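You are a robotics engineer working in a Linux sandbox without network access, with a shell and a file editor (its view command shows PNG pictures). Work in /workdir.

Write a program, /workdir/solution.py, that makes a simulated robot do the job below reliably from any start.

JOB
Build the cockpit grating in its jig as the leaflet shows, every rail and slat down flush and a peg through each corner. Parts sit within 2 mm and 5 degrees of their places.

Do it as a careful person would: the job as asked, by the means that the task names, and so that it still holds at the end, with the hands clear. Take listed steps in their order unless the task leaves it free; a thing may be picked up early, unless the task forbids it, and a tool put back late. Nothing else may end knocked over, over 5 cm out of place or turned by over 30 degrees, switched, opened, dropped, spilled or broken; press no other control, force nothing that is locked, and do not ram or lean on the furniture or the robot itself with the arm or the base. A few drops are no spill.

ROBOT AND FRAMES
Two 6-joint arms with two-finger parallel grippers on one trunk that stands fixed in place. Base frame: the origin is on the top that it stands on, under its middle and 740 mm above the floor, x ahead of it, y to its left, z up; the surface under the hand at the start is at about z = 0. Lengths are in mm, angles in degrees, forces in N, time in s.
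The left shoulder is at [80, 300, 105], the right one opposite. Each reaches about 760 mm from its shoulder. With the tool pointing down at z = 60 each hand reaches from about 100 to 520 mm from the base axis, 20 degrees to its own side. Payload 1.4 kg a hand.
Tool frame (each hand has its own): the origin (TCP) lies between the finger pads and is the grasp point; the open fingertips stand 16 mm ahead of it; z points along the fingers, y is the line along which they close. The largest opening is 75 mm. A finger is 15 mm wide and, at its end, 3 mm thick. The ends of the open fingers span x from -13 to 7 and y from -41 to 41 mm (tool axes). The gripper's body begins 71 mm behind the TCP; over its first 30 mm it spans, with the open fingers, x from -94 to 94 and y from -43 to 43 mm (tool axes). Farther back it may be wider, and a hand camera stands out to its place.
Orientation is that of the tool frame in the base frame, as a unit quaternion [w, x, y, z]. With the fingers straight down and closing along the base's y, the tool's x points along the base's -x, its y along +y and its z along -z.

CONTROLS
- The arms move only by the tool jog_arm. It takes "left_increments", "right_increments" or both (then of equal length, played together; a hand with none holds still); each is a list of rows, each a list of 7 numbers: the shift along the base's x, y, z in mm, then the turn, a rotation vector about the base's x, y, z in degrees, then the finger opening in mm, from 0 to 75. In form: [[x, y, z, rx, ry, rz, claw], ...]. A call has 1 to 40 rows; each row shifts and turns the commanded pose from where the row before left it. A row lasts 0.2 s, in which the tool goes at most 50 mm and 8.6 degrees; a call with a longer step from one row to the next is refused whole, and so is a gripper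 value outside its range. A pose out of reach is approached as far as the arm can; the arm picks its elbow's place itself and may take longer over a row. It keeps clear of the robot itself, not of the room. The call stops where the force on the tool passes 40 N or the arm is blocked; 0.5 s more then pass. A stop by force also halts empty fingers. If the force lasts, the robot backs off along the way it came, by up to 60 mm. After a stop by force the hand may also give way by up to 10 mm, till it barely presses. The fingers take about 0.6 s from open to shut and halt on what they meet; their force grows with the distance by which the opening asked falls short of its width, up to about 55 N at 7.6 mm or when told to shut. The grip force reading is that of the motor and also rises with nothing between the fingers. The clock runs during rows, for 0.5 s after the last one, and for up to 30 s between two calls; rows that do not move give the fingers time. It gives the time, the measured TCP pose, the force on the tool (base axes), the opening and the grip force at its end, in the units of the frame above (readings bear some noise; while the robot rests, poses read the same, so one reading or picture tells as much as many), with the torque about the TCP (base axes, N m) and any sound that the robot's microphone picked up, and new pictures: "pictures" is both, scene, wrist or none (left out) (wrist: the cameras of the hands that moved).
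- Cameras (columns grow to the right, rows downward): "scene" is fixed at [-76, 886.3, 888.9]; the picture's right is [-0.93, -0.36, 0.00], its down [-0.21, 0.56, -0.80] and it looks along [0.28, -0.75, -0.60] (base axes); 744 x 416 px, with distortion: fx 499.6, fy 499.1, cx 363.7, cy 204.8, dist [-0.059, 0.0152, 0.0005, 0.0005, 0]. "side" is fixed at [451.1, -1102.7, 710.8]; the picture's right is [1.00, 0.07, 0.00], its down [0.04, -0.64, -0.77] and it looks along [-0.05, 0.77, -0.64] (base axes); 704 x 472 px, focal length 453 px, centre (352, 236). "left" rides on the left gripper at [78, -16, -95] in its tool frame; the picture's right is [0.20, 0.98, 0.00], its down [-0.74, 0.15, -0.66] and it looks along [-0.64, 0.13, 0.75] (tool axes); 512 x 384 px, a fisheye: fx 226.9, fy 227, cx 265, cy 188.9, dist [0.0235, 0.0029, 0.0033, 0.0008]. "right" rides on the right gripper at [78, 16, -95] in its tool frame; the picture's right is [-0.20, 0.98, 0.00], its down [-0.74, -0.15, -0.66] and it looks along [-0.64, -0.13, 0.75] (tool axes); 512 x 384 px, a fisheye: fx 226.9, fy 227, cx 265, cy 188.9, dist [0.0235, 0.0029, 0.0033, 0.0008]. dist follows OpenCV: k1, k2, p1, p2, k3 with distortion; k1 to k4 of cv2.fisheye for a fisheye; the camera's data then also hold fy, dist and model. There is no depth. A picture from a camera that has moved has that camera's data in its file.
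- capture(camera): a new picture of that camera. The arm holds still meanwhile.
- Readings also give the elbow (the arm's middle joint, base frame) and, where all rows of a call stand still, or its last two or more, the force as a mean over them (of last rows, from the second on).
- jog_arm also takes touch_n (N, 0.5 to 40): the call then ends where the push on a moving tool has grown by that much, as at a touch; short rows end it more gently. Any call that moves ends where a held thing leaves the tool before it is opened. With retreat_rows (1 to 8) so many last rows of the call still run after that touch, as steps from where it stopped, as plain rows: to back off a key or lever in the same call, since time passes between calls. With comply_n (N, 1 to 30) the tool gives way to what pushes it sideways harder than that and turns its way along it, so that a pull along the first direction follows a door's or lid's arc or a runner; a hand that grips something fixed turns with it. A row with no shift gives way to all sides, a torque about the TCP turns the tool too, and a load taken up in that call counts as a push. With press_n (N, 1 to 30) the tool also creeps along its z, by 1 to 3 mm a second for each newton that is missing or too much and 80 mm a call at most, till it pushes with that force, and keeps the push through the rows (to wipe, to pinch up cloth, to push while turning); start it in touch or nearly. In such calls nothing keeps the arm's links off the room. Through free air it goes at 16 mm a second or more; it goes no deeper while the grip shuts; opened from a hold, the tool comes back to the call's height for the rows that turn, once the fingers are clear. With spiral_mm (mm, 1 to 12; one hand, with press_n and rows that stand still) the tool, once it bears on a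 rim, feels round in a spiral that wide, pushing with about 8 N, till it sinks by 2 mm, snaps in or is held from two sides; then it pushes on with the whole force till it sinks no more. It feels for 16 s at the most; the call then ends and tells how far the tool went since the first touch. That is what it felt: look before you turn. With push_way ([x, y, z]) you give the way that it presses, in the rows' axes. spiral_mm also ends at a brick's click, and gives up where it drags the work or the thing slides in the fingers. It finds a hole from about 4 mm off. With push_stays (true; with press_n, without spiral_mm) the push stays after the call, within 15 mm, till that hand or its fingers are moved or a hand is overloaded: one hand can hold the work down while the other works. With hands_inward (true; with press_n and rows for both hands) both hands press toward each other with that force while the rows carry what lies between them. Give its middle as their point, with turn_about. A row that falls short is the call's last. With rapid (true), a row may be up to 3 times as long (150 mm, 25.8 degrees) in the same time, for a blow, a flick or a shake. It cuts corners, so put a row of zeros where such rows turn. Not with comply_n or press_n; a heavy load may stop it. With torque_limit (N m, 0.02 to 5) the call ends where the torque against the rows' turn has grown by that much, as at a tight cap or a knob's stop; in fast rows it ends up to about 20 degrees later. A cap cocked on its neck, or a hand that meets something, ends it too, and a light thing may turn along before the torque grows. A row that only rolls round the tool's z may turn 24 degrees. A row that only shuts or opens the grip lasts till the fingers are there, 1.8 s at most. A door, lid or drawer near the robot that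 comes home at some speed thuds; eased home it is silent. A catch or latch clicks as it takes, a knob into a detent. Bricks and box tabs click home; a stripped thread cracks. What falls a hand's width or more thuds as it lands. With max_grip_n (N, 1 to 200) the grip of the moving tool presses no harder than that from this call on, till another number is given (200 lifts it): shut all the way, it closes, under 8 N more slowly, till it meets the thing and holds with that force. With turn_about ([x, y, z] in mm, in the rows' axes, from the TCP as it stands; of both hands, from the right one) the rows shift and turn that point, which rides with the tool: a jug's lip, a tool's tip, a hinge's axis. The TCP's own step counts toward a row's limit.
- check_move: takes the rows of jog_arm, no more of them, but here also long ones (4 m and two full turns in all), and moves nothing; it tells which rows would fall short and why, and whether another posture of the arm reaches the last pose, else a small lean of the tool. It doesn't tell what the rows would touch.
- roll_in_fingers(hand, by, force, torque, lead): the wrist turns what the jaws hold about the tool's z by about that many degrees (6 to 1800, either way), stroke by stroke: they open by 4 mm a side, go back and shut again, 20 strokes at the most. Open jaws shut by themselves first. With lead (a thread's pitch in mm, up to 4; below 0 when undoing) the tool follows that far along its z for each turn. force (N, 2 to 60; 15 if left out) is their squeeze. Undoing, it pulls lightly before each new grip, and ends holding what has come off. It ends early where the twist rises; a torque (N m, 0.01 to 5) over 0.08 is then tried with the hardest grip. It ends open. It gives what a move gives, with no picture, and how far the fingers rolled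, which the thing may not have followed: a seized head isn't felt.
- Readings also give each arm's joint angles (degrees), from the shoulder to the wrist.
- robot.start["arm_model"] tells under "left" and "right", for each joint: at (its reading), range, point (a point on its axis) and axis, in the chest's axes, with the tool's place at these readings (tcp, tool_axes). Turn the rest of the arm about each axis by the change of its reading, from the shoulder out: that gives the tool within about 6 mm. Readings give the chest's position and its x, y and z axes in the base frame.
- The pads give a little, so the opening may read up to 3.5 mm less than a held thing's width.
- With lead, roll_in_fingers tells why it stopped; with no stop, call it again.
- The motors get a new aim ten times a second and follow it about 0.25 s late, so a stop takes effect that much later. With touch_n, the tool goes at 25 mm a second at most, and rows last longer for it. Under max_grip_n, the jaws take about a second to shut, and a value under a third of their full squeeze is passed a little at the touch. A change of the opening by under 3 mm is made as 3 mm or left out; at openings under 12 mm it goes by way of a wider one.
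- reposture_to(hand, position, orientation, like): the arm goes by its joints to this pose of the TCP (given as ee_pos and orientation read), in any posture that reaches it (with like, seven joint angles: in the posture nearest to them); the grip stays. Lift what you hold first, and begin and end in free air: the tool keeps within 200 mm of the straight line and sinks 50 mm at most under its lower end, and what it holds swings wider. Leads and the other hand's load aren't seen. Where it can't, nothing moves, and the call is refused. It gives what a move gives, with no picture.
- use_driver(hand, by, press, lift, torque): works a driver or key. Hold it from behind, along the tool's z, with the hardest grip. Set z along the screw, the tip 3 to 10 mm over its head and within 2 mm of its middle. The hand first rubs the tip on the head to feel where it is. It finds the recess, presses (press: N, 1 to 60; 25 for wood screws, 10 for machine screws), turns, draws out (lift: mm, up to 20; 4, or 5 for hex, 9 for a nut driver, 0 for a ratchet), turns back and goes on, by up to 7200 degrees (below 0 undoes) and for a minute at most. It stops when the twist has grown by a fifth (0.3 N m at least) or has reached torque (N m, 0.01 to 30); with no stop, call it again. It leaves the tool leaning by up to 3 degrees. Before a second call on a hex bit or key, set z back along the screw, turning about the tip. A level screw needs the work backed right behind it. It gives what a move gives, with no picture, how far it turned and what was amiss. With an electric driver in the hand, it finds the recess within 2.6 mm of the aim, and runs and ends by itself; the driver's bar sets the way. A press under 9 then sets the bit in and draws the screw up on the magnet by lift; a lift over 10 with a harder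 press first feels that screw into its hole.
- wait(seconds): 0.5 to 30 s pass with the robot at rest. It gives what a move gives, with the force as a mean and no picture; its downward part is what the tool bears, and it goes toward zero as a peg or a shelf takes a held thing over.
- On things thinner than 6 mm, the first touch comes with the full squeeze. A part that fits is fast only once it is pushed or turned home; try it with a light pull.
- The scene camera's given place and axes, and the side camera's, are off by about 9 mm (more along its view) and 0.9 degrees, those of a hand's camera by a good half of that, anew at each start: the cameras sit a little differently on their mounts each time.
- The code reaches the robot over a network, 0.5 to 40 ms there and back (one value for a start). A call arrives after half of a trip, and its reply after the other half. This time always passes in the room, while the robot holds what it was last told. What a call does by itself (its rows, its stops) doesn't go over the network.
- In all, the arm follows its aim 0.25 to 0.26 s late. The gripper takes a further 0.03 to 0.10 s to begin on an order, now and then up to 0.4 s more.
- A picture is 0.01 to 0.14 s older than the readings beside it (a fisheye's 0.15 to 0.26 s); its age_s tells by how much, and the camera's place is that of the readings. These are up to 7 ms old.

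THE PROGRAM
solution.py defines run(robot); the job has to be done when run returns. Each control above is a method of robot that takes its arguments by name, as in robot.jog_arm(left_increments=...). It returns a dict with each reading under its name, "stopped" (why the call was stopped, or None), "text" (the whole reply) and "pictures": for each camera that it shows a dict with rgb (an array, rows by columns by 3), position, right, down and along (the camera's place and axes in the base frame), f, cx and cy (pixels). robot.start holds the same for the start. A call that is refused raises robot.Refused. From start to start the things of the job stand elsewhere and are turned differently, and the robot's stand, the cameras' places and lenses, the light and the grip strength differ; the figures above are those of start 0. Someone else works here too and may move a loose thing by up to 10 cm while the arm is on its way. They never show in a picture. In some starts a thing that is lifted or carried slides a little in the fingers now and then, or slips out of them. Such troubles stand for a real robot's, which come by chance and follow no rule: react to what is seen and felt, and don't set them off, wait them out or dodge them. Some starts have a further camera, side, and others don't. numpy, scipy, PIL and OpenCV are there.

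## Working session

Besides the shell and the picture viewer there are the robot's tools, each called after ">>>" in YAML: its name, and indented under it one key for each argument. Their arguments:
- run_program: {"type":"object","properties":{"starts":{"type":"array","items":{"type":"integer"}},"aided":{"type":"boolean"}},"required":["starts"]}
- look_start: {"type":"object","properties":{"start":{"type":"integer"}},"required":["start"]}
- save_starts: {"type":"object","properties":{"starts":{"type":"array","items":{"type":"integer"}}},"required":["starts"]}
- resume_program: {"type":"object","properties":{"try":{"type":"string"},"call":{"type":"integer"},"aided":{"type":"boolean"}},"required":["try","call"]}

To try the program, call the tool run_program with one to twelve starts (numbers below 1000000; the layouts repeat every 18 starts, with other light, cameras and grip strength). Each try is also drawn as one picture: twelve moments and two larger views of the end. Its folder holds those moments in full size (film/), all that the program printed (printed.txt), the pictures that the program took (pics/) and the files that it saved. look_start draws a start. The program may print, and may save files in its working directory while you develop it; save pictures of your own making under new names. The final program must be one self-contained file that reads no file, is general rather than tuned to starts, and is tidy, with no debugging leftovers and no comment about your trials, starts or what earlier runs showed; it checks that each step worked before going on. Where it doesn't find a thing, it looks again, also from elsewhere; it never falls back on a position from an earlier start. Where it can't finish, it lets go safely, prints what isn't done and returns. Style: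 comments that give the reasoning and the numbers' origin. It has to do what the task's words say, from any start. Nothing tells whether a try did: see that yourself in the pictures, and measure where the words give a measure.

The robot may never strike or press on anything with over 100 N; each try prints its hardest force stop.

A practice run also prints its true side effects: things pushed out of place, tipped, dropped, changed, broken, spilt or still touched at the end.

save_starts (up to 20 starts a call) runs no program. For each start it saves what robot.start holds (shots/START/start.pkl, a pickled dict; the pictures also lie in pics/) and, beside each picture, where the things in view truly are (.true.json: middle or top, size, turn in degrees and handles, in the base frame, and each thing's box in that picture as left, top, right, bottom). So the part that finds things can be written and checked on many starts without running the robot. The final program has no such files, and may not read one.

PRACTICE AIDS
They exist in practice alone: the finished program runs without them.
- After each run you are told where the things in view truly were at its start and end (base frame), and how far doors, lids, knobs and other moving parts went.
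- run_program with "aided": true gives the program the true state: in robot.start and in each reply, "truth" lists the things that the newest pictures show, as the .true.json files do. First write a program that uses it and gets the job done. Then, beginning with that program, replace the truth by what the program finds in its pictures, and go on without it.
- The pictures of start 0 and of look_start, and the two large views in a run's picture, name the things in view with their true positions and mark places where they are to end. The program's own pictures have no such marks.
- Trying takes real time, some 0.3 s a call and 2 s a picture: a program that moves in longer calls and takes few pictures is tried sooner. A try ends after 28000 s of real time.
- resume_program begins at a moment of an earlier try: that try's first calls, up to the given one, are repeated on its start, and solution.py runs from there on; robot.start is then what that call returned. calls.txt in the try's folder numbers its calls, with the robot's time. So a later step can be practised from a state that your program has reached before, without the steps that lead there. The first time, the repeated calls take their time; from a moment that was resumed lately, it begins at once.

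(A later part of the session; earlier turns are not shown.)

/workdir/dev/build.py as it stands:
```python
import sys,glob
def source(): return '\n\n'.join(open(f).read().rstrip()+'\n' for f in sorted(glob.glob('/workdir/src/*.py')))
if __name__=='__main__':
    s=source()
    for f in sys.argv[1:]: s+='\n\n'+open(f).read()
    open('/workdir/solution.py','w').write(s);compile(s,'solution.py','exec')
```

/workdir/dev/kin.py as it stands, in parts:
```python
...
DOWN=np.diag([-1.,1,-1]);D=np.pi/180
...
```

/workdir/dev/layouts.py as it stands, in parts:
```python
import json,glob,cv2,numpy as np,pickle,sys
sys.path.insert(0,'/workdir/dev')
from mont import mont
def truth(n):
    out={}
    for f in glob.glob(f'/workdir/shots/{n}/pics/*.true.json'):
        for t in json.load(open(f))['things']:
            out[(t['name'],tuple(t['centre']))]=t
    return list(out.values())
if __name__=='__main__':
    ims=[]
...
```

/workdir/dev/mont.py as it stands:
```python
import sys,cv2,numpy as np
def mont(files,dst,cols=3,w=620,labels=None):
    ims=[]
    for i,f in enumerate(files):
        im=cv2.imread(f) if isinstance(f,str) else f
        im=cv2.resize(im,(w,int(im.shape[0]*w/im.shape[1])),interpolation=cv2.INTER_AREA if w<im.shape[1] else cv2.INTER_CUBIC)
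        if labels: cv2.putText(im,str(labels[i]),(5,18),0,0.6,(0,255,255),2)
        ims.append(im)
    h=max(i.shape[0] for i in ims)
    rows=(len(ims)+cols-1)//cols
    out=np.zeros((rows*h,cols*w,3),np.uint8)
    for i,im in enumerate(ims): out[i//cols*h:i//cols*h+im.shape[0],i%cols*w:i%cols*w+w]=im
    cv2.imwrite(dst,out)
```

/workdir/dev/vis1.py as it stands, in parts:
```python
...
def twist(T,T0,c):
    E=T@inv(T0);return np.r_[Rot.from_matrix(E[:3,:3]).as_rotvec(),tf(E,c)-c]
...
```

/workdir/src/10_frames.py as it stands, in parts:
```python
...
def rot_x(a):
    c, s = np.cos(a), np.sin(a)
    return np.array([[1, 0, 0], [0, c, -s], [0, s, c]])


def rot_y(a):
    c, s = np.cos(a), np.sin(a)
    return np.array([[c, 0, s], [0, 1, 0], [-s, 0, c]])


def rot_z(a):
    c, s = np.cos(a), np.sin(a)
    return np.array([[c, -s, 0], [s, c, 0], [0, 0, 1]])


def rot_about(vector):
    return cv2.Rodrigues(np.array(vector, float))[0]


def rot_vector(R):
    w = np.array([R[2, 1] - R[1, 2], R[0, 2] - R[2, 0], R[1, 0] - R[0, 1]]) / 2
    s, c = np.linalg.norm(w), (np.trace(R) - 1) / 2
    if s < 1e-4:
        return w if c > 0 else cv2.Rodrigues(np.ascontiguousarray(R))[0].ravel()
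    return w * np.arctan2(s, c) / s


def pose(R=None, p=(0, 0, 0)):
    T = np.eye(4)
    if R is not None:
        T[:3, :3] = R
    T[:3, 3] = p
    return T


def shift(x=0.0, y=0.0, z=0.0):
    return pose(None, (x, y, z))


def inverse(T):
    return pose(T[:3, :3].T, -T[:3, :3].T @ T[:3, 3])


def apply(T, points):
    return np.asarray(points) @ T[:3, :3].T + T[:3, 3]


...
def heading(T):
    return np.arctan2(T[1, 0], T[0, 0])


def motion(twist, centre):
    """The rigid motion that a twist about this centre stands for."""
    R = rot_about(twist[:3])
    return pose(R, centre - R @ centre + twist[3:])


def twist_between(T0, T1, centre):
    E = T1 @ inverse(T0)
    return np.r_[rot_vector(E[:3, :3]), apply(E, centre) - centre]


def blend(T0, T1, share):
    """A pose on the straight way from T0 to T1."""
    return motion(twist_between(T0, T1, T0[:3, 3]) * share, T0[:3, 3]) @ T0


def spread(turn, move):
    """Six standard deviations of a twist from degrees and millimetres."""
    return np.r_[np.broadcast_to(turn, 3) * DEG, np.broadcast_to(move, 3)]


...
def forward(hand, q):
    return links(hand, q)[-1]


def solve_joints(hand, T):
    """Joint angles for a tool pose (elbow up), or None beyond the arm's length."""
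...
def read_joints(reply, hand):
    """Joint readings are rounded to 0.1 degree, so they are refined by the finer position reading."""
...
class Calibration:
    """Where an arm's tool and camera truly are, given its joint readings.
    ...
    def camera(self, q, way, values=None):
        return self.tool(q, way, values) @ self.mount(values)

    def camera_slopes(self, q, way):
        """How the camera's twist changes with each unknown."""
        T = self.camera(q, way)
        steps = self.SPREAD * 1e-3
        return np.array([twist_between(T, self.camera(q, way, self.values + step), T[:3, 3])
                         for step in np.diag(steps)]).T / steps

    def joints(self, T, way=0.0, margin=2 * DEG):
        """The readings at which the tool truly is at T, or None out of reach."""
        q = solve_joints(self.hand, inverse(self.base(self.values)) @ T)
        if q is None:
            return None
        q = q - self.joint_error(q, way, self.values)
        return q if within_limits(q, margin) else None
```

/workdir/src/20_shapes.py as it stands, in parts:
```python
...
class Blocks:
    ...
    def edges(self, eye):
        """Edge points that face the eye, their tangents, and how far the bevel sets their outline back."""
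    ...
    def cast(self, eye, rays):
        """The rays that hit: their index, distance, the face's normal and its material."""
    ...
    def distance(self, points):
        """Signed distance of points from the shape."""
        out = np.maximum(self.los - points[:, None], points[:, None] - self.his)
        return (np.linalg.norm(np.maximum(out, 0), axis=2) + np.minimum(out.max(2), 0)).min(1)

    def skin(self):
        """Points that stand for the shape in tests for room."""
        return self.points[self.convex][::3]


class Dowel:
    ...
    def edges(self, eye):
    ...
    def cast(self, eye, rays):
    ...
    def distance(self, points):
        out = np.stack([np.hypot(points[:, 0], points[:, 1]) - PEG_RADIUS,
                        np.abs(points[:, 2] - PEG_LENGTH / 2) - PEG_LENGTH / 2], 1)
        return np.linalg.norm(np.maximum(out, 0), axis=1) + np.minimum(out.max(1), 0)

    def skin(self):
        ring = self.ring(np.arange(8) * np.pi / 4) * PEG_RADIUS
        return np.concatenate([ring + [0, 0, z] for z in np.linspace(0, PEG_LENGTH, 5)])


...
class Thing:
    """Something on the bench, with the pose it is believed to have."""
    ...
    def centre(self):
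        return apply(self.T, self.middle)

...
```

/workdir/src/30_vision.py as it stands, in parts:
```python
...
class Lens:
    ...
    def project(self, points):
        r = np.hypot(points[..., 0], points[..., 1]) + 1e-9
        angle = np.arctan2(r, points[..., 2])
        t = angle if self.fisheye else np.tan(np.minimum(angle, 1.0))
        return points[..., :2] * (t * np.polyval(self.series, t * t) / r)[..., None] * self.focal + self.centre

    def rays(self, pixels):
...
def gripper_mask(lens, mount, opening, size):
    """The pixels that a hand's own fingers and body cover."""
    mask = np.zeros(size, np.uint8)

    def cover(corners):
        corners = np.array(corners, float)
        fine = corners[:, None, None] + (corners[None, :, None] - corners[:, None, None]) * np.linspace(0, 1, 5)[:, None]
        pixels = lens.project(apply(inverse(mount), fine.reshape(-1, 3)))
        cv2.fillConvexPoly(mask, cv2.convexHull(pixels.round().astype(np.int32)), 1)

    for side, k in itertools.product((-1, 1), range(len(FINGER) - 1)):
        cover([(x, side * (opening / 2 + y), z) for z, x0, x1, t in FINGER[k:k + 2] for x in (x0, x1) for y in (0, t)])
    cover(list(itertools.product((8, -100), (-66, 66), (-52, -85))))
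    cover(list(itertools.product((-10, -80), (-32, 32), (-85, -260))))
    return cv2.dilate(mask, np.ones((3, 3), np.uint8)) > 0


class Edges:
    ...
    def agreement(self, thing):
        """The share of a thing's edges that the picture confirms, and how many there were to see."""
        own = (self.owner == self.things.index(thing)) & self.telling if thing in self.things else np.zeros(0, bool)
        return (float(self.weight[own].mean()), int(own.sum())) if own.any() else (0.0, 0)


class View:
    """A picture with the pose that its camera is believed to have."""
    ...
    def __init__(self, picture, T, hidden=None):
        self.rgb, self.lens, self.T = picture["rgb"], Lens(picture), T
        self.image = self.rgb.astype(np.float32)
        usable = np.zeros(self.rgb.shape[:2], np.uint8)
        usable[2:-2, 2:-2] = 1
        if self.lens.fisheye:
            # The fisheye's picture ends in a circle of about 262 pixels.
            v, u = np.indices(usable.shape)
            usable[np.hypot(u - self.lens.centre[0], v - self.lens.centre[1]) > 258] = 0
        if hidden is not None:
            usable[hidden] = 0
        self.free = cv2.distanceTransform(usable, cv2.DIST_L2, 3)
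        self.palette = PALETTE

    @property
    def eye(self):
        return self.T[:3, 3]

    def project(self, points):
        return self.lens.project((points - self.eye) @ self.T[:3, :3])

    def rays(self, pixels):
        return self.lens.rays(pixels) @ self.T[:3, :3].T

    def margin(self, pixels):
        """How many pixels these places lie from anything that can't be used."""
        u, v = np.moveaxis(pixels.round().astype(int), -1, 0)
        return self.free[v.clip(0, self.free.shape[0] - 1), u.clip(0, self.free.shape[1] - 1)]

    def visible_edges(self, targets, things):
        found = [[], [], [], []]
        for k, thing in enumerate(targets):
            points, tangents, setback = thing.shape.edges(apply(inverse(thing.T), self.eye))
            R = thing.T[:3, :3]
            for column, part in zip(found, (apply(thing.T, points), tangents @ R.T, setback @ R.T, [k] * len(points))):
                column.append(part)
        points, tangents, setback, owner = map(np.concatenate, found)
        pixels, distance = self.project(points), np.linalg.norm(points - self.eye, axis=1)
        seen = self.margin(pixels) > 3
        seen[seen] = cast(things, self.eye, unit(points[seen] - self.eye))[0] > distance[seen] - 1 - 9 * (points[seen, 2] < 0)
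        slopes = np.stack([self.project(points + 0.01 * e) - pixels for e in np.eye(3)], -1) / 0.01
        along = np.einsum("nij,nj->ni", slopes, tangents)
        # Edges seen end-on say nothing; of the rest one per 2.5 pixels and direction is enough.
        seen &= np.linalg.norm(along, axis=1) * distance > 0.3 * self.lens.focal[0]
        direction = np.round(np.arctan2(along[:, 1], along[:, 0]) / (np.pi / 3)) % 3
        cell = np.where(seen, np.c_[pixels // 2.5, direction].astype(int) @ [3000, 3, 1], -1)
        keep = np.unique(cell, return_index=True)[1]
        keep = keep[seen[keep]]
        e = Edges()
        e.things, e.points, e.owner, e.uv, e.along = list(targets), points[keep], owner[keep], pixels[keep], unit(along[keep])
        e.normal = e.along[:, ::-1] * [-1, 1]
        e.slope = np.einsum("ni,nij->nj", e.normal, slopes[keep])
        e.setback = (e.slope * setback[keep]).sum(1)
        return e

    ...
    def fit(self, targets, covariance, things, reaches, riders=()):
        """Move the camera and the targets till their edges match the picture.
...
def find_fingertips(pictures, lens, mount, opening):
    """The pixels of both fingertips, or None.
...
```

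```bash
cd /workdir && python3 - <<'EOF'
s=open('src/30_vision.py').read()
s=s.replace("cover(list(itertools.product((8, -100), (-66, 66), (-52, -85))))","cover(list(itertools.product((2, -100), (-54, 54), (-58, -85))))")
open('src/30_vision.py','w').write(s)
EOF
cat > src/40_scene.py <<'EOF'
# ---------------------------------------------------------------- what is believed about the bench

class Scene:
    """One Kalman filter over both arms' calibrations and the poses of all things at rest."""
    # What the calibration leaves unexplained in a camera's pose, anew in each picture.
    JITTER = spread(0.12, 0.4)

    def __init__(self):
        self.calibrations = {hand: Calibration(hand) for hand in HANDS}
        self.things = []
        self.P = np.diag(np.tile(Calibration.SPREAD, len(HANDS)) ** 2)

    def span(self, item):
        """Where a hand's or a thing's unknowns stand in the state."""
        size = len(Calibration.SPREAD)
        if item in HANDS:
            return np.arange(size) + size * HANDS.index(item)
        return np.arange(6) + size * len(HANDS) + 6 * self.things.index(item)

    def add(self, thing, doubt):
        self.things.append(thing)
        self.P = np.pad(self.P, (0, 6))
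        self.loosen(thing, doubt)
        return thing

    def remove(self, thing):
        self.P = np.delete(np.delete(self.P, self.span(thing), 0), self.span(thing), 1)
        self.things.remove(thing)

    def loosen(self, thing, doubt):
        """Allow that the thing has moved by about this much."""
        self.P[self.span(thing), self.span(thing)] += doubt ** 2

    def doubt(self, thing):
        return np.sqrt(np.diag(self.P)[self.span(thing)])

    def of_kind(self, *kinds):
        return [thing for thing in self.things if thing.kind in kinds]

    def step(self, change):
        for hand, calibration in self.calibrations.items():
            calibration.values += change[self.span(hand)]
        for thing in self.things:
            thing.T = motion(change[self.span(thing)], thing.centre) @ thing.T

    def measure(self, H, miss, noise):
        """The plain Kalman update for H @ state = miss."""
        gain = np.linalg.solve(H @ self.P @ H.T + np.diag(noise ** 2), H @ self.P).T
        self.step(gain @ miss)
        self.P -= gain @ H @ self.P
        self.P = (self.P + self.P.T) / 2

    def learn_mount(self, hand, lens, tips, opening):
        """The fingertips' pixels tie the camera to the fingers."""
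        calibration = self.calibrations[hand]
        points = (FINGER_APEX + [0, opening / 2, 0]) * [[1, -1, 1], [1, 1, 1]]

        def pixels(values):
            return lens.project(apply(inverse(calibration.mount(values)), points)).ravel()

        H = np.zeros((4, len(self.P)))
        steps = Calibration.SPREAD * 1e-3
        H[:, self.span(hand)] = np.array([pixels(calibration.values + step) - pixels(calibration.values)
                                          for step in np.diag(steps)]).T / steps
        self.measure(H, tips.ravel() - pixels(calibration.values), np.full(4, 0.7))

    def view(self, arm, picture):
        mount = arm.calibration.mount()
        hidden = gripper_mask(Lens(picture), mount, arm.opening, picture["rgb"].shape[:2])
        return View(picture, arm.calibration.camera(arm.q, arm.way), hidden)

    def observe(self, arm, picture, reaches=(5, 3, 2), targets=None):
        """Fit a hand's picture, learn from it and return its view. What the hand holds is fitted too."""
        view = self.view(arm, picture)
        targets = [thing for thing in (self.things if targets is None else targets) if view.may_show(thing)]
        riders = [arm.held] if arm.held else []
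        H = np.zeros((6 + 6 * len(targets), len(self.P)))
        H[:6, self.span(arm.hand)] = arm.calibration.camera_slopes(arm.q, arm.way)
        for k, thing in enumerate(targets):
            H[np.arange(6) + 6 * k + 6, self.span(thing)] = 1
        prior = H @ self.P @ H.T
        prior[:6, :6] += np.diag(self.JITTER ** 2)
        n, joint = len(prior), prior
        if riders:
            arm.held.T = view.T @ arm.grasp
            joint = np.pad(prior, (0, 6))
            turn = np.kron(np.eye(2), view.T[:3, :3])
            joint[n:, n:] = turn @ arm.grasp_doubt @ turn.T
        before = [thing.T for thing in targets]
        view.edges = view.fit(targets + riders, joint, self.things + riders, reaches, riders) if targets + riders else None
        for thing, T in zip(targets, before):
            thing.T = T
        if view.edges:
            gain = np.linalg.solve(prior, H @ self.P).T
            self.step(gain @ view.edges.twists[:n])
            self.P -= gain @ (prior - view.edges.covariance[:n, :n]) @ gain.T
            self.P = (self.P + self.P.T) / 2
            if riders:
                arm.grasp = inverse(view.T) @ arm.held.T
                arm.grasp_doubt = turn.T @ view.edges.covariance[n:, n:] @ turn
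        return view
EOF
python3 - <<'EOF'
s=open('/workdir/src/30_vision.py').read()
s=s.replace('''    def visible_edges(self, targets, things):''','''    def may_show(self, thing):
        return (self.margin(self.project(apply(thing.T, thing.shape.skin()))) > 3).any()

    def visible_edges(self, targets, things):''')
s=s.replace("        self.palette = PALETTE\n","        self.palette, self.edges = PALETTE, None\n")
open('/workdir/src/30_vision.py','w').write(s)
EOF
cat > src/50_arm.py <<'EOF'
# ---------------------------------------------------------------- driving an arm

class Arm:
    """One arm: what it was told, what it reads and what it holds.

    The joints are springs with dry friction, so `aim` (the commanded joints) and `q`
    (the read ones) differ by up to a degree, and by more when the hand presses.
    """
    FRICTION = np.array([0.3, 0.9, 0.7, 0.6, 0.4, 0.45]) * DEG     # the lag at which each joint starts to move
    PLAY = 0.12 * DEG

    def __init__(self, robot, calibration):
        self.robot, self.calibration, self.hand = robot, calibration, calibration.hand
        self.reply = robot.start
        self.q = read_joints(self.reply, self.hand)
        self.aim, self.way = self.q.copy(), np.zeros(6)
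        self.claw = self.opening
        self.held, self.grasp, self.grasp_doubt = None, None, None     # the grasp is in the camera's frame

    @property
    def opening(self):
        return self.reply[self.hand + "_grip_width"]

    @property
    def tool(self):
        return self.calibration.tool(self.q, self.way)

    def play(self, aims, claw=None, **options):
        """Run one row for each of these commanded joint angles. False if the robot stopped short."""
        self.claw = self.claw if claw is None else float(claw)
        for first in range(0, len(aims), 40):
            chunk = aims[first:first + 40]
            poses = [forward(self.hand, q) for q in (self.aim, *chunk)]
            twists = [twist_between(a, b, a[:3, 3]) for a, b in zip(poses, poses[1:])]
            rows = [[*twist[3:].tolist(), *(twist[:3] / DEG).tolist(), self.claw] for twist in twists]
            self.reply = self.robot.jog_arm(**{self.hand + "_increments": rows}, **options)
            q = read_joints(self.reply, self.hand)
            self.follow_backlash(chunk, q)
            if self.reply["stopped"] or "out of reach" in self.reply["text"]:
                # The robot then goes on from where it is.
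                self.aim = q.copy()
                return False
            self.aim = np.array(chunk[-1])
        return True

    def follow_backlash(self, aims, end):
        """Note the sense in which each joint moved last on its way to `end`."""
        trail = [self.q]
        for aim in aims[:-1]:
            trail.append(np.clip(trail[-1], aim - 1.3 * self.FRICTION, aim + 1.3 * self.FRICTION))
        for step in np.diff([*trail, end], axis=0):
            self.way = np.clip(self.way + step / self.PLAY, -1, 1)
        self.q = end

    def rows_along(self, points, stride=40.0, turn=7.5 * DEG):
        """Aims along a polyline in joint space, eased at both ends, within the limits of one row."""
        points = np.array([self.aim, *points])
        fine = np.concatenate([np.linspace(a, b, 8, endpoint=False) for a, b in zip(points, points[1:])] + [points[-1:]])
        poses = [forward(self.hand, q) for q in fine]
        twists = np.array([twist_between(a, b, a[:3, 3]) for a, b in zip(poses, poses[1:])])
        cost = np.maximum(np.linalg.norm(twists[:, 3:], axis=1) / stride, np.linalg.norm(twists[:, :3], axis=1) / turn)
        along = np.r_[0, np.cumsum(cost + 1e-9)]
        pace = np.ones(int(along[-1]) + 3)
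        pace[[0, -2, -1]] = 0.5, 0.7, 0.3
        marks = np.cumsum(pace) / pace.sum() * along[-1]
        if along[-1] > pace.sum():
            marks = np.linspace(0, along[-1], len(pace) + 1)[1:]
        return list(np.array([np.interp(marks, along, joint) for joint in fine.T]).T)

    def settle(self, goal, rounds=4, tolerance=0.6):
        """Bring the readings to `goal` against the friction, by adding up what is still missing."""
        for _ in range(rounds):
            miss = twist_between(forward(self.hand, self.q), forward(self.hand, goal), forward(self.hand, self.q)[:3, 3])
            # A turn counts as the shift it gives 150 mm away, at the end of a rail.
            if max(np.linalg.norm(miss[3:]), 150 * np.linalg.norm(miss[:3])) < tolerance:
                return
            aim = self.aim + np.clip(0.7 * (goal - self.q), -2 * DEG, 2 * DEG)
            self.play([aim, aim])

    def picture(self):
        self.reply = self.robot.capture(camera=self.hand)
        return self.reply["pictures"][self.hand]
EOF
cat > dev/x_base.py <<'EOF'
import pickle,time
np.set_printoptions(precision=2,suppress=True,linewidth=220)
def P(*a):
    with open('out.txt','a') as f: print(*a,file=f)
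class Counter:
    def __init__(s,robot,n=0): s.r=robot;s.n=n;s.start=robot.start;s.Refused=robot.Refused;s.truth=robot.start.get('truth')
    def __getattr__(s,k):
        f=getattr(s.r,k)
        def g(**kw):
            o=f(**kw);s.n+=1
            if o.get('truth'): s.truth=o['truth']
            return o
        return g
def ori(yaw=0,pitch=0,roll=0): return rot_z(yaw*DEG)@rot_y(-pitch*DEG)@rot_x(roll*DEG)@DOWN
def show(T): 
    return '[%.2f %.2f %.2f | %.2f %.2f %.2f]'%(*T[:3,3],*(rot_vector(T[:3,:3])/DEG))
def overlay(view,s=2):
    m=view.edges
    im=cv2.resize(view.rgb[:,:,::-1],None,fx=s,fy=s,interpolation=cv2.INTER_CUBIC)
    if m is not None:
        for (u,v),w,e in zip(m.uv,m.weight,m.telling):
            cv2.circle(im,(int((u+.5)*s*8-4),int((v+.5)*s*8-4)),8,(0,255,0) if w>.3 else (0,0,255) if e else (255,0,0),-1,cv2.LINE_AA,3)
    return im
class X:
    def __init__(s,robot):
        s.robot=Counter(robot);s.scene=Scene()
        s.arms={h:Arm(s.robot,s.scene.calibrations[h]) for h in HANDS}
        s.a=s.arms['right']
    def save(s):
        r=s.robot;s.n=r.n;s.robot=None
        for a in s.arms.values(): a.robot=None
        pickle.dump((s.n,s.scene.__dict__['P'],{h:c.values for h,c in s.scene.calibrations.items()},
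            [(t.kind,t.T) for t in s.scene.things],
            {h:(a.q,a.aim,a.way,a.claw,(a.held.kind if a.held else None),a.grasp,a.grasp_doubt,{k:v for k,v in a.reply.items() if k!='pictures'}) for h,a in s.arms.items()}),open(f'state_{r.n}.pkl','wb'))
        s.robot=r
        for a in s.arms.values(): a.robot=r
        P('SAVED at call',r.n,'t',s.a.reply['time_s'])
    def load(s,f):
        n,PP,cal,things,arms=pickle.load(open('/workdir/runs/'+f,'rb'))
        s.robot.n=n;s.scene.P=PP
        for h in HANDS:
            s.scene.calibrations[h].values=cal[h];a=s.arms[h]
            a.q,a.aim,a.way,a.claw,k,a.grasp,a.grasp_doubt,a.reply=arms[h]
            a.held=Thing(k,np.eye(4)) if k else None
        s.scene.things=[Thing(k,T) for k,T in things]
        s.jig=s.scene.of_kind(JIG)[0]
    def go(s,T,claw=None,stride=40,settle=0,line=False):
        a=s.a;q=a.calibration.joints(T,a.way)
        assert q is not None,show(T)
        pts=[q]
        if line:
            T0=a.tool;pts=[a.calibration.joints(blend(T0,T,k/4),a.way) for k in (1,2,3,4)]
        ok=a.play(a.rows_along(pts,stride),claw)
        if not ok: P('STOP',a.reply['text'])
        a.settle(q,settle)
    def look(s,reaches=(5,3,2),targets=None,tag=''):
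        a=s.a;pic=a.picture();t=time.process_time()
        v=s.scene.observe(a,pic,reaches,targets)
        d=twist_between(a.calibration.camera(a.q,a.way),v.T,v.eye)
        P('look',s.robot.n,tag,'%.2fs'%(time.process_time()-t),'resid',d[:3]/DEG,d[3:],[(t.kind[:7],'%.2f/%d'%v.edges.agreement(t)) for t in v.edges.things if v.edges.agreement(t)[1]>8] if v.edges else None)
        cv2.imwrite(f'o{s.robot.n:03d}.jpg',overlay(v))
        return v
    def near(s,kind,x,y): return min(s.scene.of_kind(kind),key=lambda t:np.hypot(*(t.centre[:2]-[x,y])))
EOF
cat > dev/x1.py <<'EOF'
def run(robot):
    x=X(robot);a=x.a;sc=x.scene
    x.jig=sc.add(Thing(JIG,shift(395,-190,0)),spread([.01,.01,1],[3,3,.05]))
    for t in robot.start['truth']:
        c=t['centre'];sc.add(Thing(t['name'],pose(rot_z(t['yaw']*DEG),(c[0],c[1],0))),spread([.02,.02,.6],[.6,.6,.05]))
    pics=[]
    for k,(p,yaw,pitch) in enumerate([((400,-190,150),0,-5),((440,-230,120),30,0),((420,-150,100),-60,0),((350,-280,80),80,0),((380,-420,130),-30,10),((380,-60,110),20,10),((395,-190,60),0,0)]):
        x.go(pose(ori(yaw,pitch),p),75)
        v=x.look((28,20,12,7,4,2) if k==0 else (10,5,3,2),tag=str(p));pics.append(v.rgb)
    tips=find_fingertips(pics,v.lens,a.calibration.mount(),a.opening)
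    P('tips',tips);sc.learn_mount('right',v.lens,tips,a.opening)
    c=a.calibration.values;P('cal',c[:8]/DEG,c[8:11],c[11:14]/DEG,c[14:17],c[17:]/DEG)
    x.look();P('jig',show(x.jig.T))
    x.save()
    # touch the board with shut fingers
    x.go(pose(ori(),(395,-190,45)),0,settle=2)
    T=a.tool;rec=[]
    for z in list(range(42,24,-2))+list(range(24,-20,-6)):
        q=a.calibration.joints(pose(ori(),(395,-190,z)),a.way)
        a.play([q,q,q]);o=a.reply
        P(z,show(a.tool@inverse(pose(DOWN))),(a.aim-a.q)/DEG,o['right_mean force'],o['right_moment'],o['stopped'])
        if z in (24,0): 
            v=x.look();P('  seen',show(v.T@inverse(a.calibration.mount())@inverse(pose(DOWN))))
    x.go(pose(ori(),(395,-190,60)))
EOF
python3 dev/build.py dev/x_base.py dev/x1.py && python3 -c "
import pickle;s=pickle.load(open('shots/0/start.pkl','rb'));print(s.keys())"
```

```text
dict_keys(['stopped', 'text', 'time_s', 'left_ee_pos', 'left_orientation', 'left_contact_force', 'left_moment', 'left_grip_width', 'left_finger_force', 'left_joint angles', 'left_elbow', 'right_ee_pos', 'right_orientation', 'right_contact_force', 'right_moment', 'right_grip_width', 'right_finger_force', 'right_joint angles', 'right_elbow', 'chest position', 'chest axes', 'pictures', 'arm_model'])
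```

>>> run_program:
  starts: [0]
  aided: true

```text
start 0: the program crashed; ended at 0 s after 0 calls; force stops 0; side effects: none; picture: runs/008_start0/film.png
truly, at the start (base frame, mm): long rail middle [365.0, -28.0, 10.0], turned -177.0 degrees; long rail middle [399.0, 43.0, 10.0], turned -4.0 degrees; short rail middle [165.0, -489.0, 10.0], turned -41.0 degrees; short rail middle [312.0, -486.0, 10.0], turned -94.0 degrees; corner peg middle [218.0, -277.0, 17.0], turned -162.0 degrees; corner peg middle [394.0, -623.0, 17.0], turned 140.0 degrees; corner peg middle [243.0, -615.0, 17.0], turned 78.0 degrees; corner peg middle [552.0, -656.0, 17.0], turned -15.0 degrees; long bearer middle [495.0, 136.0, 10.0], turned 7.0 degrees; long bearer middle [483.0, 202.0, 10.0], turned 3.0 degrees; long bearer middle [319.0, 312.0, 10.0], turned -177.0 degrees; cross slat middle [753.0, -488.0, 10.0], turned 78.0 degrees; cross slat middle [440.0, -700.0, 10.0], turned 20.0 degrees; cross slat middle [450.0, -422.0, 10.0], turned -81.0 degrees; cross slat middle [529.0, -407.0, 10.0], turned 91.0 degrees; cross slat middle [386.0, -466.0, 10.0], turned 81.0 degrees
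truly, at the end (base frame, mm): long rail middle [365.0, -28.0, 10.0], turned -177.0 degrees; long rail middle [399.0, 43.0, 10.0], turned -4.0 degrees; short rail middle [165.0, -489.0, 10.0], turned -41.0 degrees; short rail middle [312.0, -486.0, 10.0], turned -94.0 degrees; corner peg middle [218.0, -277.0, 17.0], turned -162.0 degrees; corner peg middle [394.0, -623.0, 17.0], turned 140.0 degrees; corner peg middle [243.0, -615.0, 17.0], turned 78.0 degrees; corner peg middle [552.0, -656.0, 17.0], turned -15.0 degrees; long bearer middle [495.0, 136.0, 10.0], turned 7.0 degrees; long bearer middle [483.0, 202.0, 10.0], turned 3.0 degrees; long bearer middle [319.0, 312.0, 10.0], turned -177.0 degrees; cross slat middle [753.0, -488.0, 10.0], turned 78.0 degrees; cross slat middle [440.0, -700.0, 10.0], turned 20.0 degrees; cross slat middle [450.0, -422.0, 10.0], turned -81.0 degrees; cross slat middle [529.0, -407.0, 10.0], turned 91.0 degrees; cross slat middle [386.0, -466.0, 10.0], turned 81.0 degrees
Traceback (most recent call last):
  File "solution.py", line 979, in run
    x.go(pose(ori(yaw,pitch),p),75)
    ~~~~^^^^^^^^^^^^^^^^^^^^^^^^^^^
  File "solution.py", line 955, in go
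    assert q is not None,show(T)
           ^^^^^^^^^^^^^
AssertionError: [400.00 -190.00 150.00 | 0.00 -175.00 0.00]
```

```bash
cd /workdir && sed -i 's/((400,-190,150),0,-5)/((400,-190,140),0,3)/' dev/x1.py && python3 dev/build.py dev/x_base.py dev/x1.py && python3 - <<'EOF'
exec(open('/workdir/solution.py').read())
c=Calibration('right')
for p,yaw,pitch in [((400,-190,140),0,3),((440,-230,120),30,0),((420,-150,100),-60,0),((350,-280,80),80,0),((380,-420,130),-30,10),((380,-60,110),20,10),((395,-190,60),0,0)]:
    q=c.joints(pose(ori(yaw,pitch),p));print(None if q is None else q/DEG)
EOF
```

```text
[ 16.34  26.67 -22.34  -7.2   -0.84 -16.32]
None
[ 16.33  28.47 -15.44 -13.03  -0.   -76.33]
[ 12.01   7.91  16.4  -24.31  -0.    67.99]
[-20.94  15.73  -5.42 -20.18  -1.57  -8.93]
[ 36.29  29.51 -20.21 -18.91  -2.79 -16.05]
[ 16.18  28.3   -6.07 -22.23  -0.   -16.18]
```

```bash
cd /workdir && sed -i 's/((440,-230,120),30,0)/((420,-230,110),30,5)/' dev/x1.py && python3 dev/build.py dev/x_base.py dev/x1.py && python3 - <<'EOF'
exec(open('/workdir/solution.py').read())
c=Calibration('right')
for p,yaw,pitch in [((420,-230,110),30,5)]:
    q=c.joints(pose(ori(yaw,pitch),p));print(None if q is None else q/DEG)
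EOF
```

```text
[ 12.39  26.18 -14.99 -15.95   1.51  17.55]
```

>>> run_program:
  starts: [0]
  aided: true

```text
start 0: the program crashed; ended at 4 s after 2 calls; force stops 0; side effects: none; picture: runs/009_start0/film.png
truly, at the start (base frame, mm): long rail middle [365.0, -28.0, 10.0], turned -177.0 degrees; long rail middle [399.0, 43.0, 10.0], turned -4.0 degrees; short rail middle [165.0, -489.0, 10.0], turned -41.0 degrees; short rail middle [312.0, -486.0, 10.0], turned -94.0 degrees; corner peg middle [218.0, -277.0, 17.0], turned -162.0 degrees; corner peg middle [394.0, -623.0, 17.0], turned 140.0 degrees; corner peg middle [243.0, -615.0, 17.0], turned 78.0 degrees; corner peg middle [552.0, -656.0, 17.0], turned -15.0 degrees; long bearer middle [495.0, 136.0, 10.0], turned 7.0 degrees; long bearer middle [483.0, 202.0, 10.0], turned 3.0 degrees; long bearer middle [319.0, 312.0, 10.0], turned -177.0 degrees; cross slat middle [753.0, -488.0, 10.0], turned 78.0 degrees; cross slat middle [440.0, -700.0, 10.0], turned 20.0 degrees; cross slat middle [450.0, -422.0, 10.0], turned -81.0 degrees; cross slat middle [529.0, -407.0, 10.0], turned 91.0 degrees; cross slat middle [386.0, -466.0, 10.0], turned 81.0 degrees
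truly, at the end (base frame, mm): long rail middle [365.0, -28.0, 10.0], turned -177.0 degrees; long rail middle [399.0, 43.0, 10.0], turned -4.0 degrees; short rail middle [165.0, -489.0, 10.0], turned -41.0 degrees; short rail middle [312.0, -486.0, 10.0], turned -94.0 degrees; corner peg middle [218.0, -277.0, 17.0], turned -162.0 degrees; corner peg middle [394.0, -623.0, 17.0], turned 140.0 degrees; corner peg middle [243.0, -615.0, 17.0], turned 78.0 degrees; corner peg middle [552.0, -656.0, 17.0], turned -15.0 degrees; long bearer middle [495.0, 136.0, 10.0], turned 7.0 degrees; long bearer middle [483.0, 202.0, 10.0], turned 3.0 degrees; long bearer middle [319.0, 312.0, 10.0], turned -177.0 degrees; cross slat middle [753.0, -488.0, 10.0], turned 78.0 degrees; cross slat middle [440.0, -700.0, 10.0], turned 20.0 degrees; cross slat middle [450.0, -422.0, 10.0], turned -81.0 degrees; cross slat middle [529.0, -407.0, 10.0], turned 91.0 degrees; cross slat middle [386.0, -466.0, 10.0], turned 81.0 degrees
Traceback (most recent call last):
  File "solution.py", line 980, in run
    v=x.look((28,20,12,7,4,2) if k==0 else (10,5,3,2),tag=str(p));pics.append(v.rgb)
  File "solution.py", line 964, in look
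    v=s.scene.observe(a,pic,reaches,targets)
  File "solution.py", line 793, in observe
    view = self.view(arm, picture)
  File "solution.py", line 788, in view
    hidden = gripper_mask(Lens(picture), mount, arm.opening, picture["rgb"].shape[:2])
                                                ^^^^^^^^^^^
  File "solution.py", line 844, in opening
    return self.reply[self.hand + "_grip_width"]
           ~~~~~~~~~~^^^^^^^^^^^^^^^^^^^^^^^^^^^
KeyError: 'right_grip_width'
```

```bash
cd /workdir && cat $(ls -d runs/* | tail -1)/out.txt | cut -c1-260
```

```text
cat: runs/009_start0/out.txt: No such file or directory
```

```bash
cd /workdir && python3 - <<'EOF'
s=open('src/50_arm.py').read()
s=s.replace('''        self.reply = self.robot.capture(camera=self.hand)
        return self.reply["pictures"][self.hand]''','''        return self.robot.capture(camera=self.hand)["pictures"][self.hand]''')
open('src/50_arm.py','w').write(s)
EOF
cat > dev/mock.py <<'EOF'
"""Offline stand-in for the robot: kinematics with friction, crude grasping, ray-cast pictures. Only for catching logic errors."""
import sys,os,pickle,numpy as np,cv2,json,time
sys.path.insert(0,'/workdir/dev')
import layouts
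G={}
exec(compile(open('/workdir/solution.py').read(),'solution.py','exec'),G)
globals().update({k:v for k,v in G.items() if not k.startswith('__')})
from scipy.spatial.transform import Rotation as Rot
class Mock:
    class Refused(Exception): pass
    def __init__(s,n,seed=0,aided=False):
        s.rng=rng=np.random.default_rng(seed+n);s.st=pickle.load(open(f'/workdir/shots/{n%18}/start.pkl','rb'));s.aided=aided
        s.things=[Thing(t['name'],pose(rot_z(t['yaw']*DEG),(*t['centre'][:2],t['foot_top_z'][0]))) for t in layouts.truth(n%18)]
        fx=json.load(open('/workdir/dev/fixed.json')).get(str(n%18),{}) if os.path.exists('/workdir/dev/fixed.json') else {JIG:[395,-190,0]}
        for k,(x,y,a) in fx.items(): s.things.append(Thing(k,pose(rot_z(a*DEG),(x,y,0))))
        s.cal={h:Calibration(h) for h in HANDS}
        for c in s.cal.values(): c.values=rng.normal(size=27)*Calibration.SPREAD*.6
        s.q={h:read_joints(s.st,h) for h in HANDS};s.cmd={h:forward(h,s.q[h]) for h in HANDS};s.way={h:np.zeros(6) for h in HANDS}
        s.open={h:75. for h in HANDS};s.held={h:None for h in HANDS};s.t=0;s.calls=0;s.pics=0;s.warn=set()
        s.start=s.reply();s.start['pictures']=dict(s.st['pictures'])
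        for h in HANDS: s.start['pictures'][h]=s.render(h)
    def tool(s,h): return s.cal[h].tool(s.q[h],s.way[h])
    def reply(s,text=''):
        o={'stopped':None,'text':text,'time_s':round(s.t,1),'pictures':{}}
        for h in HANDS:
            q=s.q[h];T=forward(h,q);x,y,z,w=Rot.from_matrix(T[:3,:3]).as_quat()
            a=q/DEG*READ_SIGN[h]+[0,0,90,90,90,0]
            o.update({h+'_ee_pos':list(T[:3,3].round(1)),h+'_orientation':list(np.round([w,x,y,z],3)),h+'_joint angles':list(np.insert(a,2,0).round(1)),
                      h+'_grip_width':round(s.open[h],1),h+'_contact_force':[0,0,0],h+'_mean force':[0,0,0],h+'_moment':[0,0,0],h+'_finger_force':50. if s.held[h] else 0.})
        if s.aided: o['truth']=[{'name':t.kind,'centre':list(t.centre.round()),'yaw':round(heading(t.T)/DEG),'tilt':0,'foot_top_z':[t.T[2,3],0]} for t in s.things if t.kind in (*BARS,PEG)]
        return o
    def render(s,name):
        p=dict(s.st['pictures'][name]);lens=Lens(p);H,W=p['rgb'].shape[:2]
        T=s.cal[name].camera(s.q[name],s.way[name]) if name in HANDS else pose(np.array([p['right'],p['down'],p['along']]).T,p['position'])
        v,u=np.indices((H,W));rays=lens.rays(np.stack([u,v],-1).reshape(-1,2)+s.rng.uniform(-.3,.3,(H*W,2)))@T[:3,:3].T
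        im=PALETTE[cast(s.things,T[:3,3],rays)[1]].reshape(H,W,3).astype(np.float32)
        if name in HANDS: im[cv2.erode(gripper_mask(lens,s.cal[name].mount(),s.open[name],(H,W)).astype(np.uint8),np.ones((3,3)))>0]=30
        p['rgb']=(cv2.GaussianBlur(im,(0,0),.9)+s.rng.normal(size=im.shape)*1.5).clip(0,255).astype(np.uint8);s.pics+=1
        return p
    def capture(s,camera):
        s.calls+=1;return {'pictures':{camera:s.render(camera)},'text':'','stopped':None}
    def wait(s,seconds): s.calls+=1;s.t+=seconds;return s.reply()
    def low(s,h,q):
        T=s.cal[h].tool(q,s.way[h]);pts=apply(T,[[0,s.open[h]/2+1,16],[0,-s.open[h]/2-1,16]]);d=pts[:,2].min()
        jig=[t for t in s.things if t.kind==JIG][0]
        if s.held[h]:
            t,g=s.held[h];c=apply(T@g,t.middle);b=apply(T@g,t.shape.skin())[:,2].min()
            d=min(d,b-(BOARD_TOP if jig.distance(np.array([[*c[:2],5]]))[0]<0 else 0))
        elif s.open[h]<10:
            p=pts.mean(0)
            for t in s.things:
                if t.kind!=LEAFLET and t.distance(p[None])[0]<0: d=min(d,p[2]-t.T[2,3]-t.shape.hi[2])
        return d
    def jog_arm(s,left_increments=None,right_increments=None,pictures=None,**kw):
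        s.calls+=1;text=''
        for h,rows in (('left',left_increments),('right',right_increments)):
            if rows is None: continue
            json.dumps(rows);assert 1<=len(rows)<=40
            for r in rows:
                if np.linalg.norm(r[:3])>50 or np.linalg.norm(r[3:6])>8.6 or not 0<=r[6]<=75: raise s.Refused(str(r))
            for r in rows:
                s.t+=.2;C=s.cmd[h]=pose(rot_about(np.array(r[3:6])*DEG)@s.cmd[h][:3,:3],s.cmd[h][:3,3]+r[:3])
                aim=solve_joints(h,C)
                if aim is None or (aim<JOINT_MIN-.03).any() or (aim>JOINT_MAX+.03).any():
                    text='hand out of reach';print('MOCK out of reach',None if aim is None else aim/DEG);s.cmd[h]=forward(h,s.q[h]);break
                f=np.array([.3,.9,.7,.6,.4,.45])*DEG*s.rng.uniform(.85,1.15,6);q=np.clip(s.q[h],aim-f,aim+f)
                d=s.low(h,q)
                if d<0:
                    q2=solve_joints(h,shift(0,0,-d)@forward(h,q));q=q if q2 is None else q2
                s.way[h]=np.clip(s.way[h]+(q-s.q[h])/(.12*DEG),-1,1);s.q[h]=q;T=s.tool(h)
                if s.held[h]:
                    t,g=s.held[h];t.T=T@g
                    if r[6]>s.open[h]+1: s.held[h]=None;s.drop(t)
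                if not s.held[h]:
                    for t in s.things:
                        if t.kind in (*BARS,PEG) and r[6]<s.open[h]:
                            w=t.shape.hi[1]*2;ys=np.linspace(-s.open[h]/2,s.open[h]/2,20)
                            if r[6]<w<s.open[h] and (t.distance(apply(T,np.c_[0*ys,ys,0*ys+12]))<2).any():
                                g=inverse(T)@t.T;c=apply(g,t.middle)
                                if t.kind!=PEG:
                                    y=g[:3,1]*np.sign(g[1,1]);at=c-g[:3,0]*(c@g[:3,0]);g=motion(np.r_[np.cross(y,[0,1,0]),0,0,0],at)@g
                                g[1,3]-=apply(g,t.middle)[1];s.held[h]=(t,g);s.open[h]=w-1.;break
                    else: s.open[h]=r[6]
                for t in s.things:
                    if not(s.held[h] and s.held[h][0] is t):
                        pts=apply(T,[[x,y*(s.open[h]/2+th),z] for z,x0,x1,th in FINGER[1:] for x in (x0,x1) for y in (1,-1)]+[[78,0,-95]])
                        if t.distance(pts).min()<-1.5 and (s.calls,t.kind) not in s.warn: s.warn.add((s.calls,t.kind));print('MOCK hit',s.calls,h,t.kind,t.centre.round())
        s.t+=.5;o=s.reply(text)
        if pictures: o['pictures']={h:s.render(h) for h,r in (('left',left_increments),('right',right_increments)) if r}
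        return o
    def drop(s,t):
        jig=[k for k in s.things if k.kind==JIG][0];c=t.centre
        z=BOARD_TOP if jig.distance(np.array([[*c[:2],5]]))[0]<0 else 0
        t.T=pose(rot_z(heading(t.T)),(*c[:2],z))
        if z and 'SEATS' in G:
            S=min([jig.T@T@pose(rot_z(a)) for k,T in G['SEATS'] if k==t.kind for a in (0,np.pi)],key=lambda S:np.abs(S-t.T).sum())
            if np.linalg.norm(S[:3,3]-t.T[:3,3])<4: t.T=S
if __name__=='__main__':
    os.makedirs('/workdir/dev/mockrun',exist_ok=True);os.chdir('/workdir/dev/mockrun');os.system('rm -f *')
    m=Mock(int(sys.argv[1]),aided='aided' in sys.argv);t=time.time();G['MOCK']=m
    G['run'](m);print('mock done: calls',m.calls,'pics',m.pics,'sim s',round(m.t),'real',round(time.time()-t))
EOF
python3 dev/build.py dev/x_base.py dev/x1.py && python3 dev/mock.py 0 aided; cut -c1-250 dev/mockrun/out.txt | head -20
```

```text
MOCK hit 33 right jig [ 395. -190.    9.]
MOCK hit 35 right jig [ 395. -190.    9.]
MOCK hit 36 right jig [ 395. -190.    9.]
MOCK hit 37 right jig [ 395. -190.    9.]
MOCK hit 38 right jig [ 395. -190.    9.]
mock done: calls 38 pics 12 sim s 45 real 4
look 2 (400, -190, 140) 0.81s resid [ 0. -0.  0.] [-0.05  0.   -0.04] [('jig', '0.95/235'), ('long ra', '0.90/219'), ('long ra', '0.91/165'), ('short r', '0.96/99'), ('corner ', '0.87/29'), ('corner ', '0.97/23'), ('long be', '0.89/199'), ('long be',
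look 4 (420, -230, 110) 0.50s resid [-0.02 -0.01 -0.01] [-0.02 -0.08  0.03] [('jig', '0.89/280'), ('long ra', '0.95/235'), ('long ra', '0.95/132'), ('long be', '0.91/149'), ('long be', '0.89/152'), ('long be', '0.90/33'), ('cross s', '0.95/126'), ('c
look 6 (420, -150, 100) 0.40s resid [ 0.01 -0.   -0.  ] [-0.   -0.    0.08] [('jig', '0.94/614'), ('long ra', '0.95/100'), ('long ra', '0.84/20'), ('short r', '0.90/169'), ('corner ', '0.94/34'), ('corner ', '0.82/13'), ('cross s', '0.96/30'), ('cros
look 8 (350, -280, 80) 0.26s resid [ 0.   -0.04  0.03] [-0.02  0.   -0.03] [('jig', '0.94/428'), ('long ra', '0.94/15'), ('corner ', '0.94/46'), ('cross s', '0.88/87'), ('cross s', '0.93/92'), ('cross s', '0.93/39')]
look 10 (380, -420, 130) 0.33s resid [-0.    0.01 -0.04] [0.02 0.03 0.01] [('jig', '0.95/190'), ('short r', '0.94/106'), ('short r', '0.98/196'), ('corner ', '0.96/33'), ('corner ', '0.96/38'), ('corner ', '0.95/26'), ('cross s', '0.95/23'), ('cross 
look 12 (380, -60, 110) 0.47s resid [0.   0.   0.03] [ 0.02  0.01 -0.04] [('jig', '0.94/250'), ('long ra', '0.95/250'), ('long ra', '0.92/229'), ('long be', '0.86/157'), ('long be', '0.91/198'), ('long be', '0.93/102'), ('cross s', '0.92/112'), ('cro
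look 14 (395, -190, 60) 0.40s resid [ 0.05 -0.01 -0.02] [ 0.   -0.14 -0.01] [('jig', '0.94/200'), ('long ra', '0.92/240'), ('long ra', '0.92/126'), ('short r', '0.96/75'), ('corner ', '0.96/21'), ('long be', '0.95/74'), ('cross s', '0.97/52'), ('cros
tips [[200.52 179.27]
 [320.08 159.76]]
cal [-0.78 -0.48  0.47 -2.06 -0.26  0.06  0.18  0.14] [ 3.01 -4.89 -3.64] [ 0.26  0.52 -0.14] [ 5.35  5.44 -0.66] [ 0.01  0.01  0.36 -0.01  0.11  0.1   0.02 -0.06 -0.    0.03]
look 15  0.31s resid [ 0.04  0.   -0.01] [-0.   -0.15 -0.01] [('jig', '0.94/194'), ('long ra', '0.91/240'), ('long ra', '0.92/126'), ('short r', '0.96/75'), ('corner ', '0.96/21'), ('long be', '0.94/75'), ('cross s', '0.97/53'), ('cross s', '0.92/122
jig [395.07 -190.01 0.06 | -0.00 -0.00 0.00]
SAVED at call 15 t 22.1
42 [395.00 -189.77 44.33 | -0.03 0.05 0.12] [-0.05  0.03  0.49 -0.59  0.02 -0.06] [0, 0, 0] [0, 0, 0] None
40 [396.28 -189.42 43.24 | 0.06 -0.23 0.11] [-0.05  0.09  0.69 -0.53  0.01 -0.06] [0, 0, 0] [0, 0, 0] None
38 [396.16 -189.39 41.72 | 0.08 -0.31 0.12] [-0.05  0.18  0.63 -0.52  0.02 -0.06] [0, 0, 0] [0, 0, 0] None
36 [396.29 -189.38 40.48 | 0.10 -0.42 0.12] [-0.06  0.3   0.64 -0.55  0.03 -0.06] [0, 0, 0] [0, 0, 0] None
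34 [396.16 -189.36 38.78 | 0.10 -0.43 0.12] [-0.06  0.39  0.63 -0.58  0.03 -0.06] [0, 0, 0] [0, 0, 0] None
32 [396.59 -189.31 37.42 | 0.17 -0.59 0.11] [-0.06  0.48  0.63 -0.51  0.01 -0.06] [0, 0, 0] [0, 0, 0] None
30 [396.73 -189.19 36.38 | 0.20 -0.70 0.11] [-0.05  0.6   0.68 -0.58  0.01 -0.06] [0, 0, 0] [0, 0, 0] None
```

>>> run_program:
  starts: [0]
  aided: true

```text
start 0: the program ran to its end; ended at 49 s after 38 calls; force stops 0; side effects: none; picture: runs/010_start0/film.png
truly, at the start (base frame, mm): long rail middle [365.0, -28.0, 10.0], turned -177.0 degrees; long rail middle [399.0, 43.0, 10.0], turned -4.0 degrees; short rail middle [165.0, -489.0, 10.0], turned -41.0 degrees; short rail middle [312.0, -486.0, 10.0], turned -94.0 degrees; corner peg middle [218.0, -277.0, 17.0], turned -162.0 degrees; corner peg middle [394.0, -623.0, 17.0], turned 140.0 degrees; corner peg middle [243.0, -615.0, 17.0], turned 78.0 degrees; corner peg middle [552.0, -656.0, 17.0], turned -15.0 degrees; long bearer middle [495.0, 136.0, 10.0], turned 7.0 degrees; long bearer middle [483.0, 202.0, 10.0], turned 3.0 degrees; long bearer middle [319.0, 312.0, 10.0], turned -177.0 degrees; cross slat middle [753.0, -488.0, 10.0], turned 78.0 degrees; cross slat middle [440.0, -700.0, 10.0], turned 20.0 degrees; cross slat middle [450.0, -422.0, 10.0], turned -81.0 degrees; cross slat middle [529.0, -407.0, 10.0], turned 91.0 degrees; cross slat middle [386.0, -466.0, 10.0], turned 81.0 degrees
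truly, at the end (base frame, mm): long rail middle [365.0, -28.0, 10.0], turned -177.0 degrees; long rail middle [399.0, 43.0, 10.0], turned -4.0 degrees; short rail middle [165.0, -489.0, 10.0], turned -41.0 degrees; short rail middle [312.0, -486.0, 10.0], turned -94.0 degrees; corner peg middle [218.0, -277.0, 17.0], turned -162.0 degrees; corner peg middle [394.0, -623.0, 17.0], turned 140.0 degrees; corner peg middle [243.0, -615.0, 17.0], turned 78.0 degrees; corner peg middle [552.0, -656.0, 17.0], turned -15.0 degrees; long bearer middle [495.0, 136.0, 10.0], turned 7.0 degrees; long bearer middle [483.0, 202.0, 10.0], turned 3.0 degrees; long bearer middle [319.0, 312.0, 10.0], turned -177.0 degrees; cross slat middle [753.0, -488.0, 10.0], turned 78.0 degrees; cross slat middle [440.0, -700.0, 10.0], turned 20.0 degrees; cross slat middle [450.0, -422.0, 10.0], turned -81.0 degrees; cross slat middle [529.0, -407.0, 10.0], turned 91.0 degrees; cross slat middle [386.0, -466.0, 10.0], turned 81.0 degrees
```

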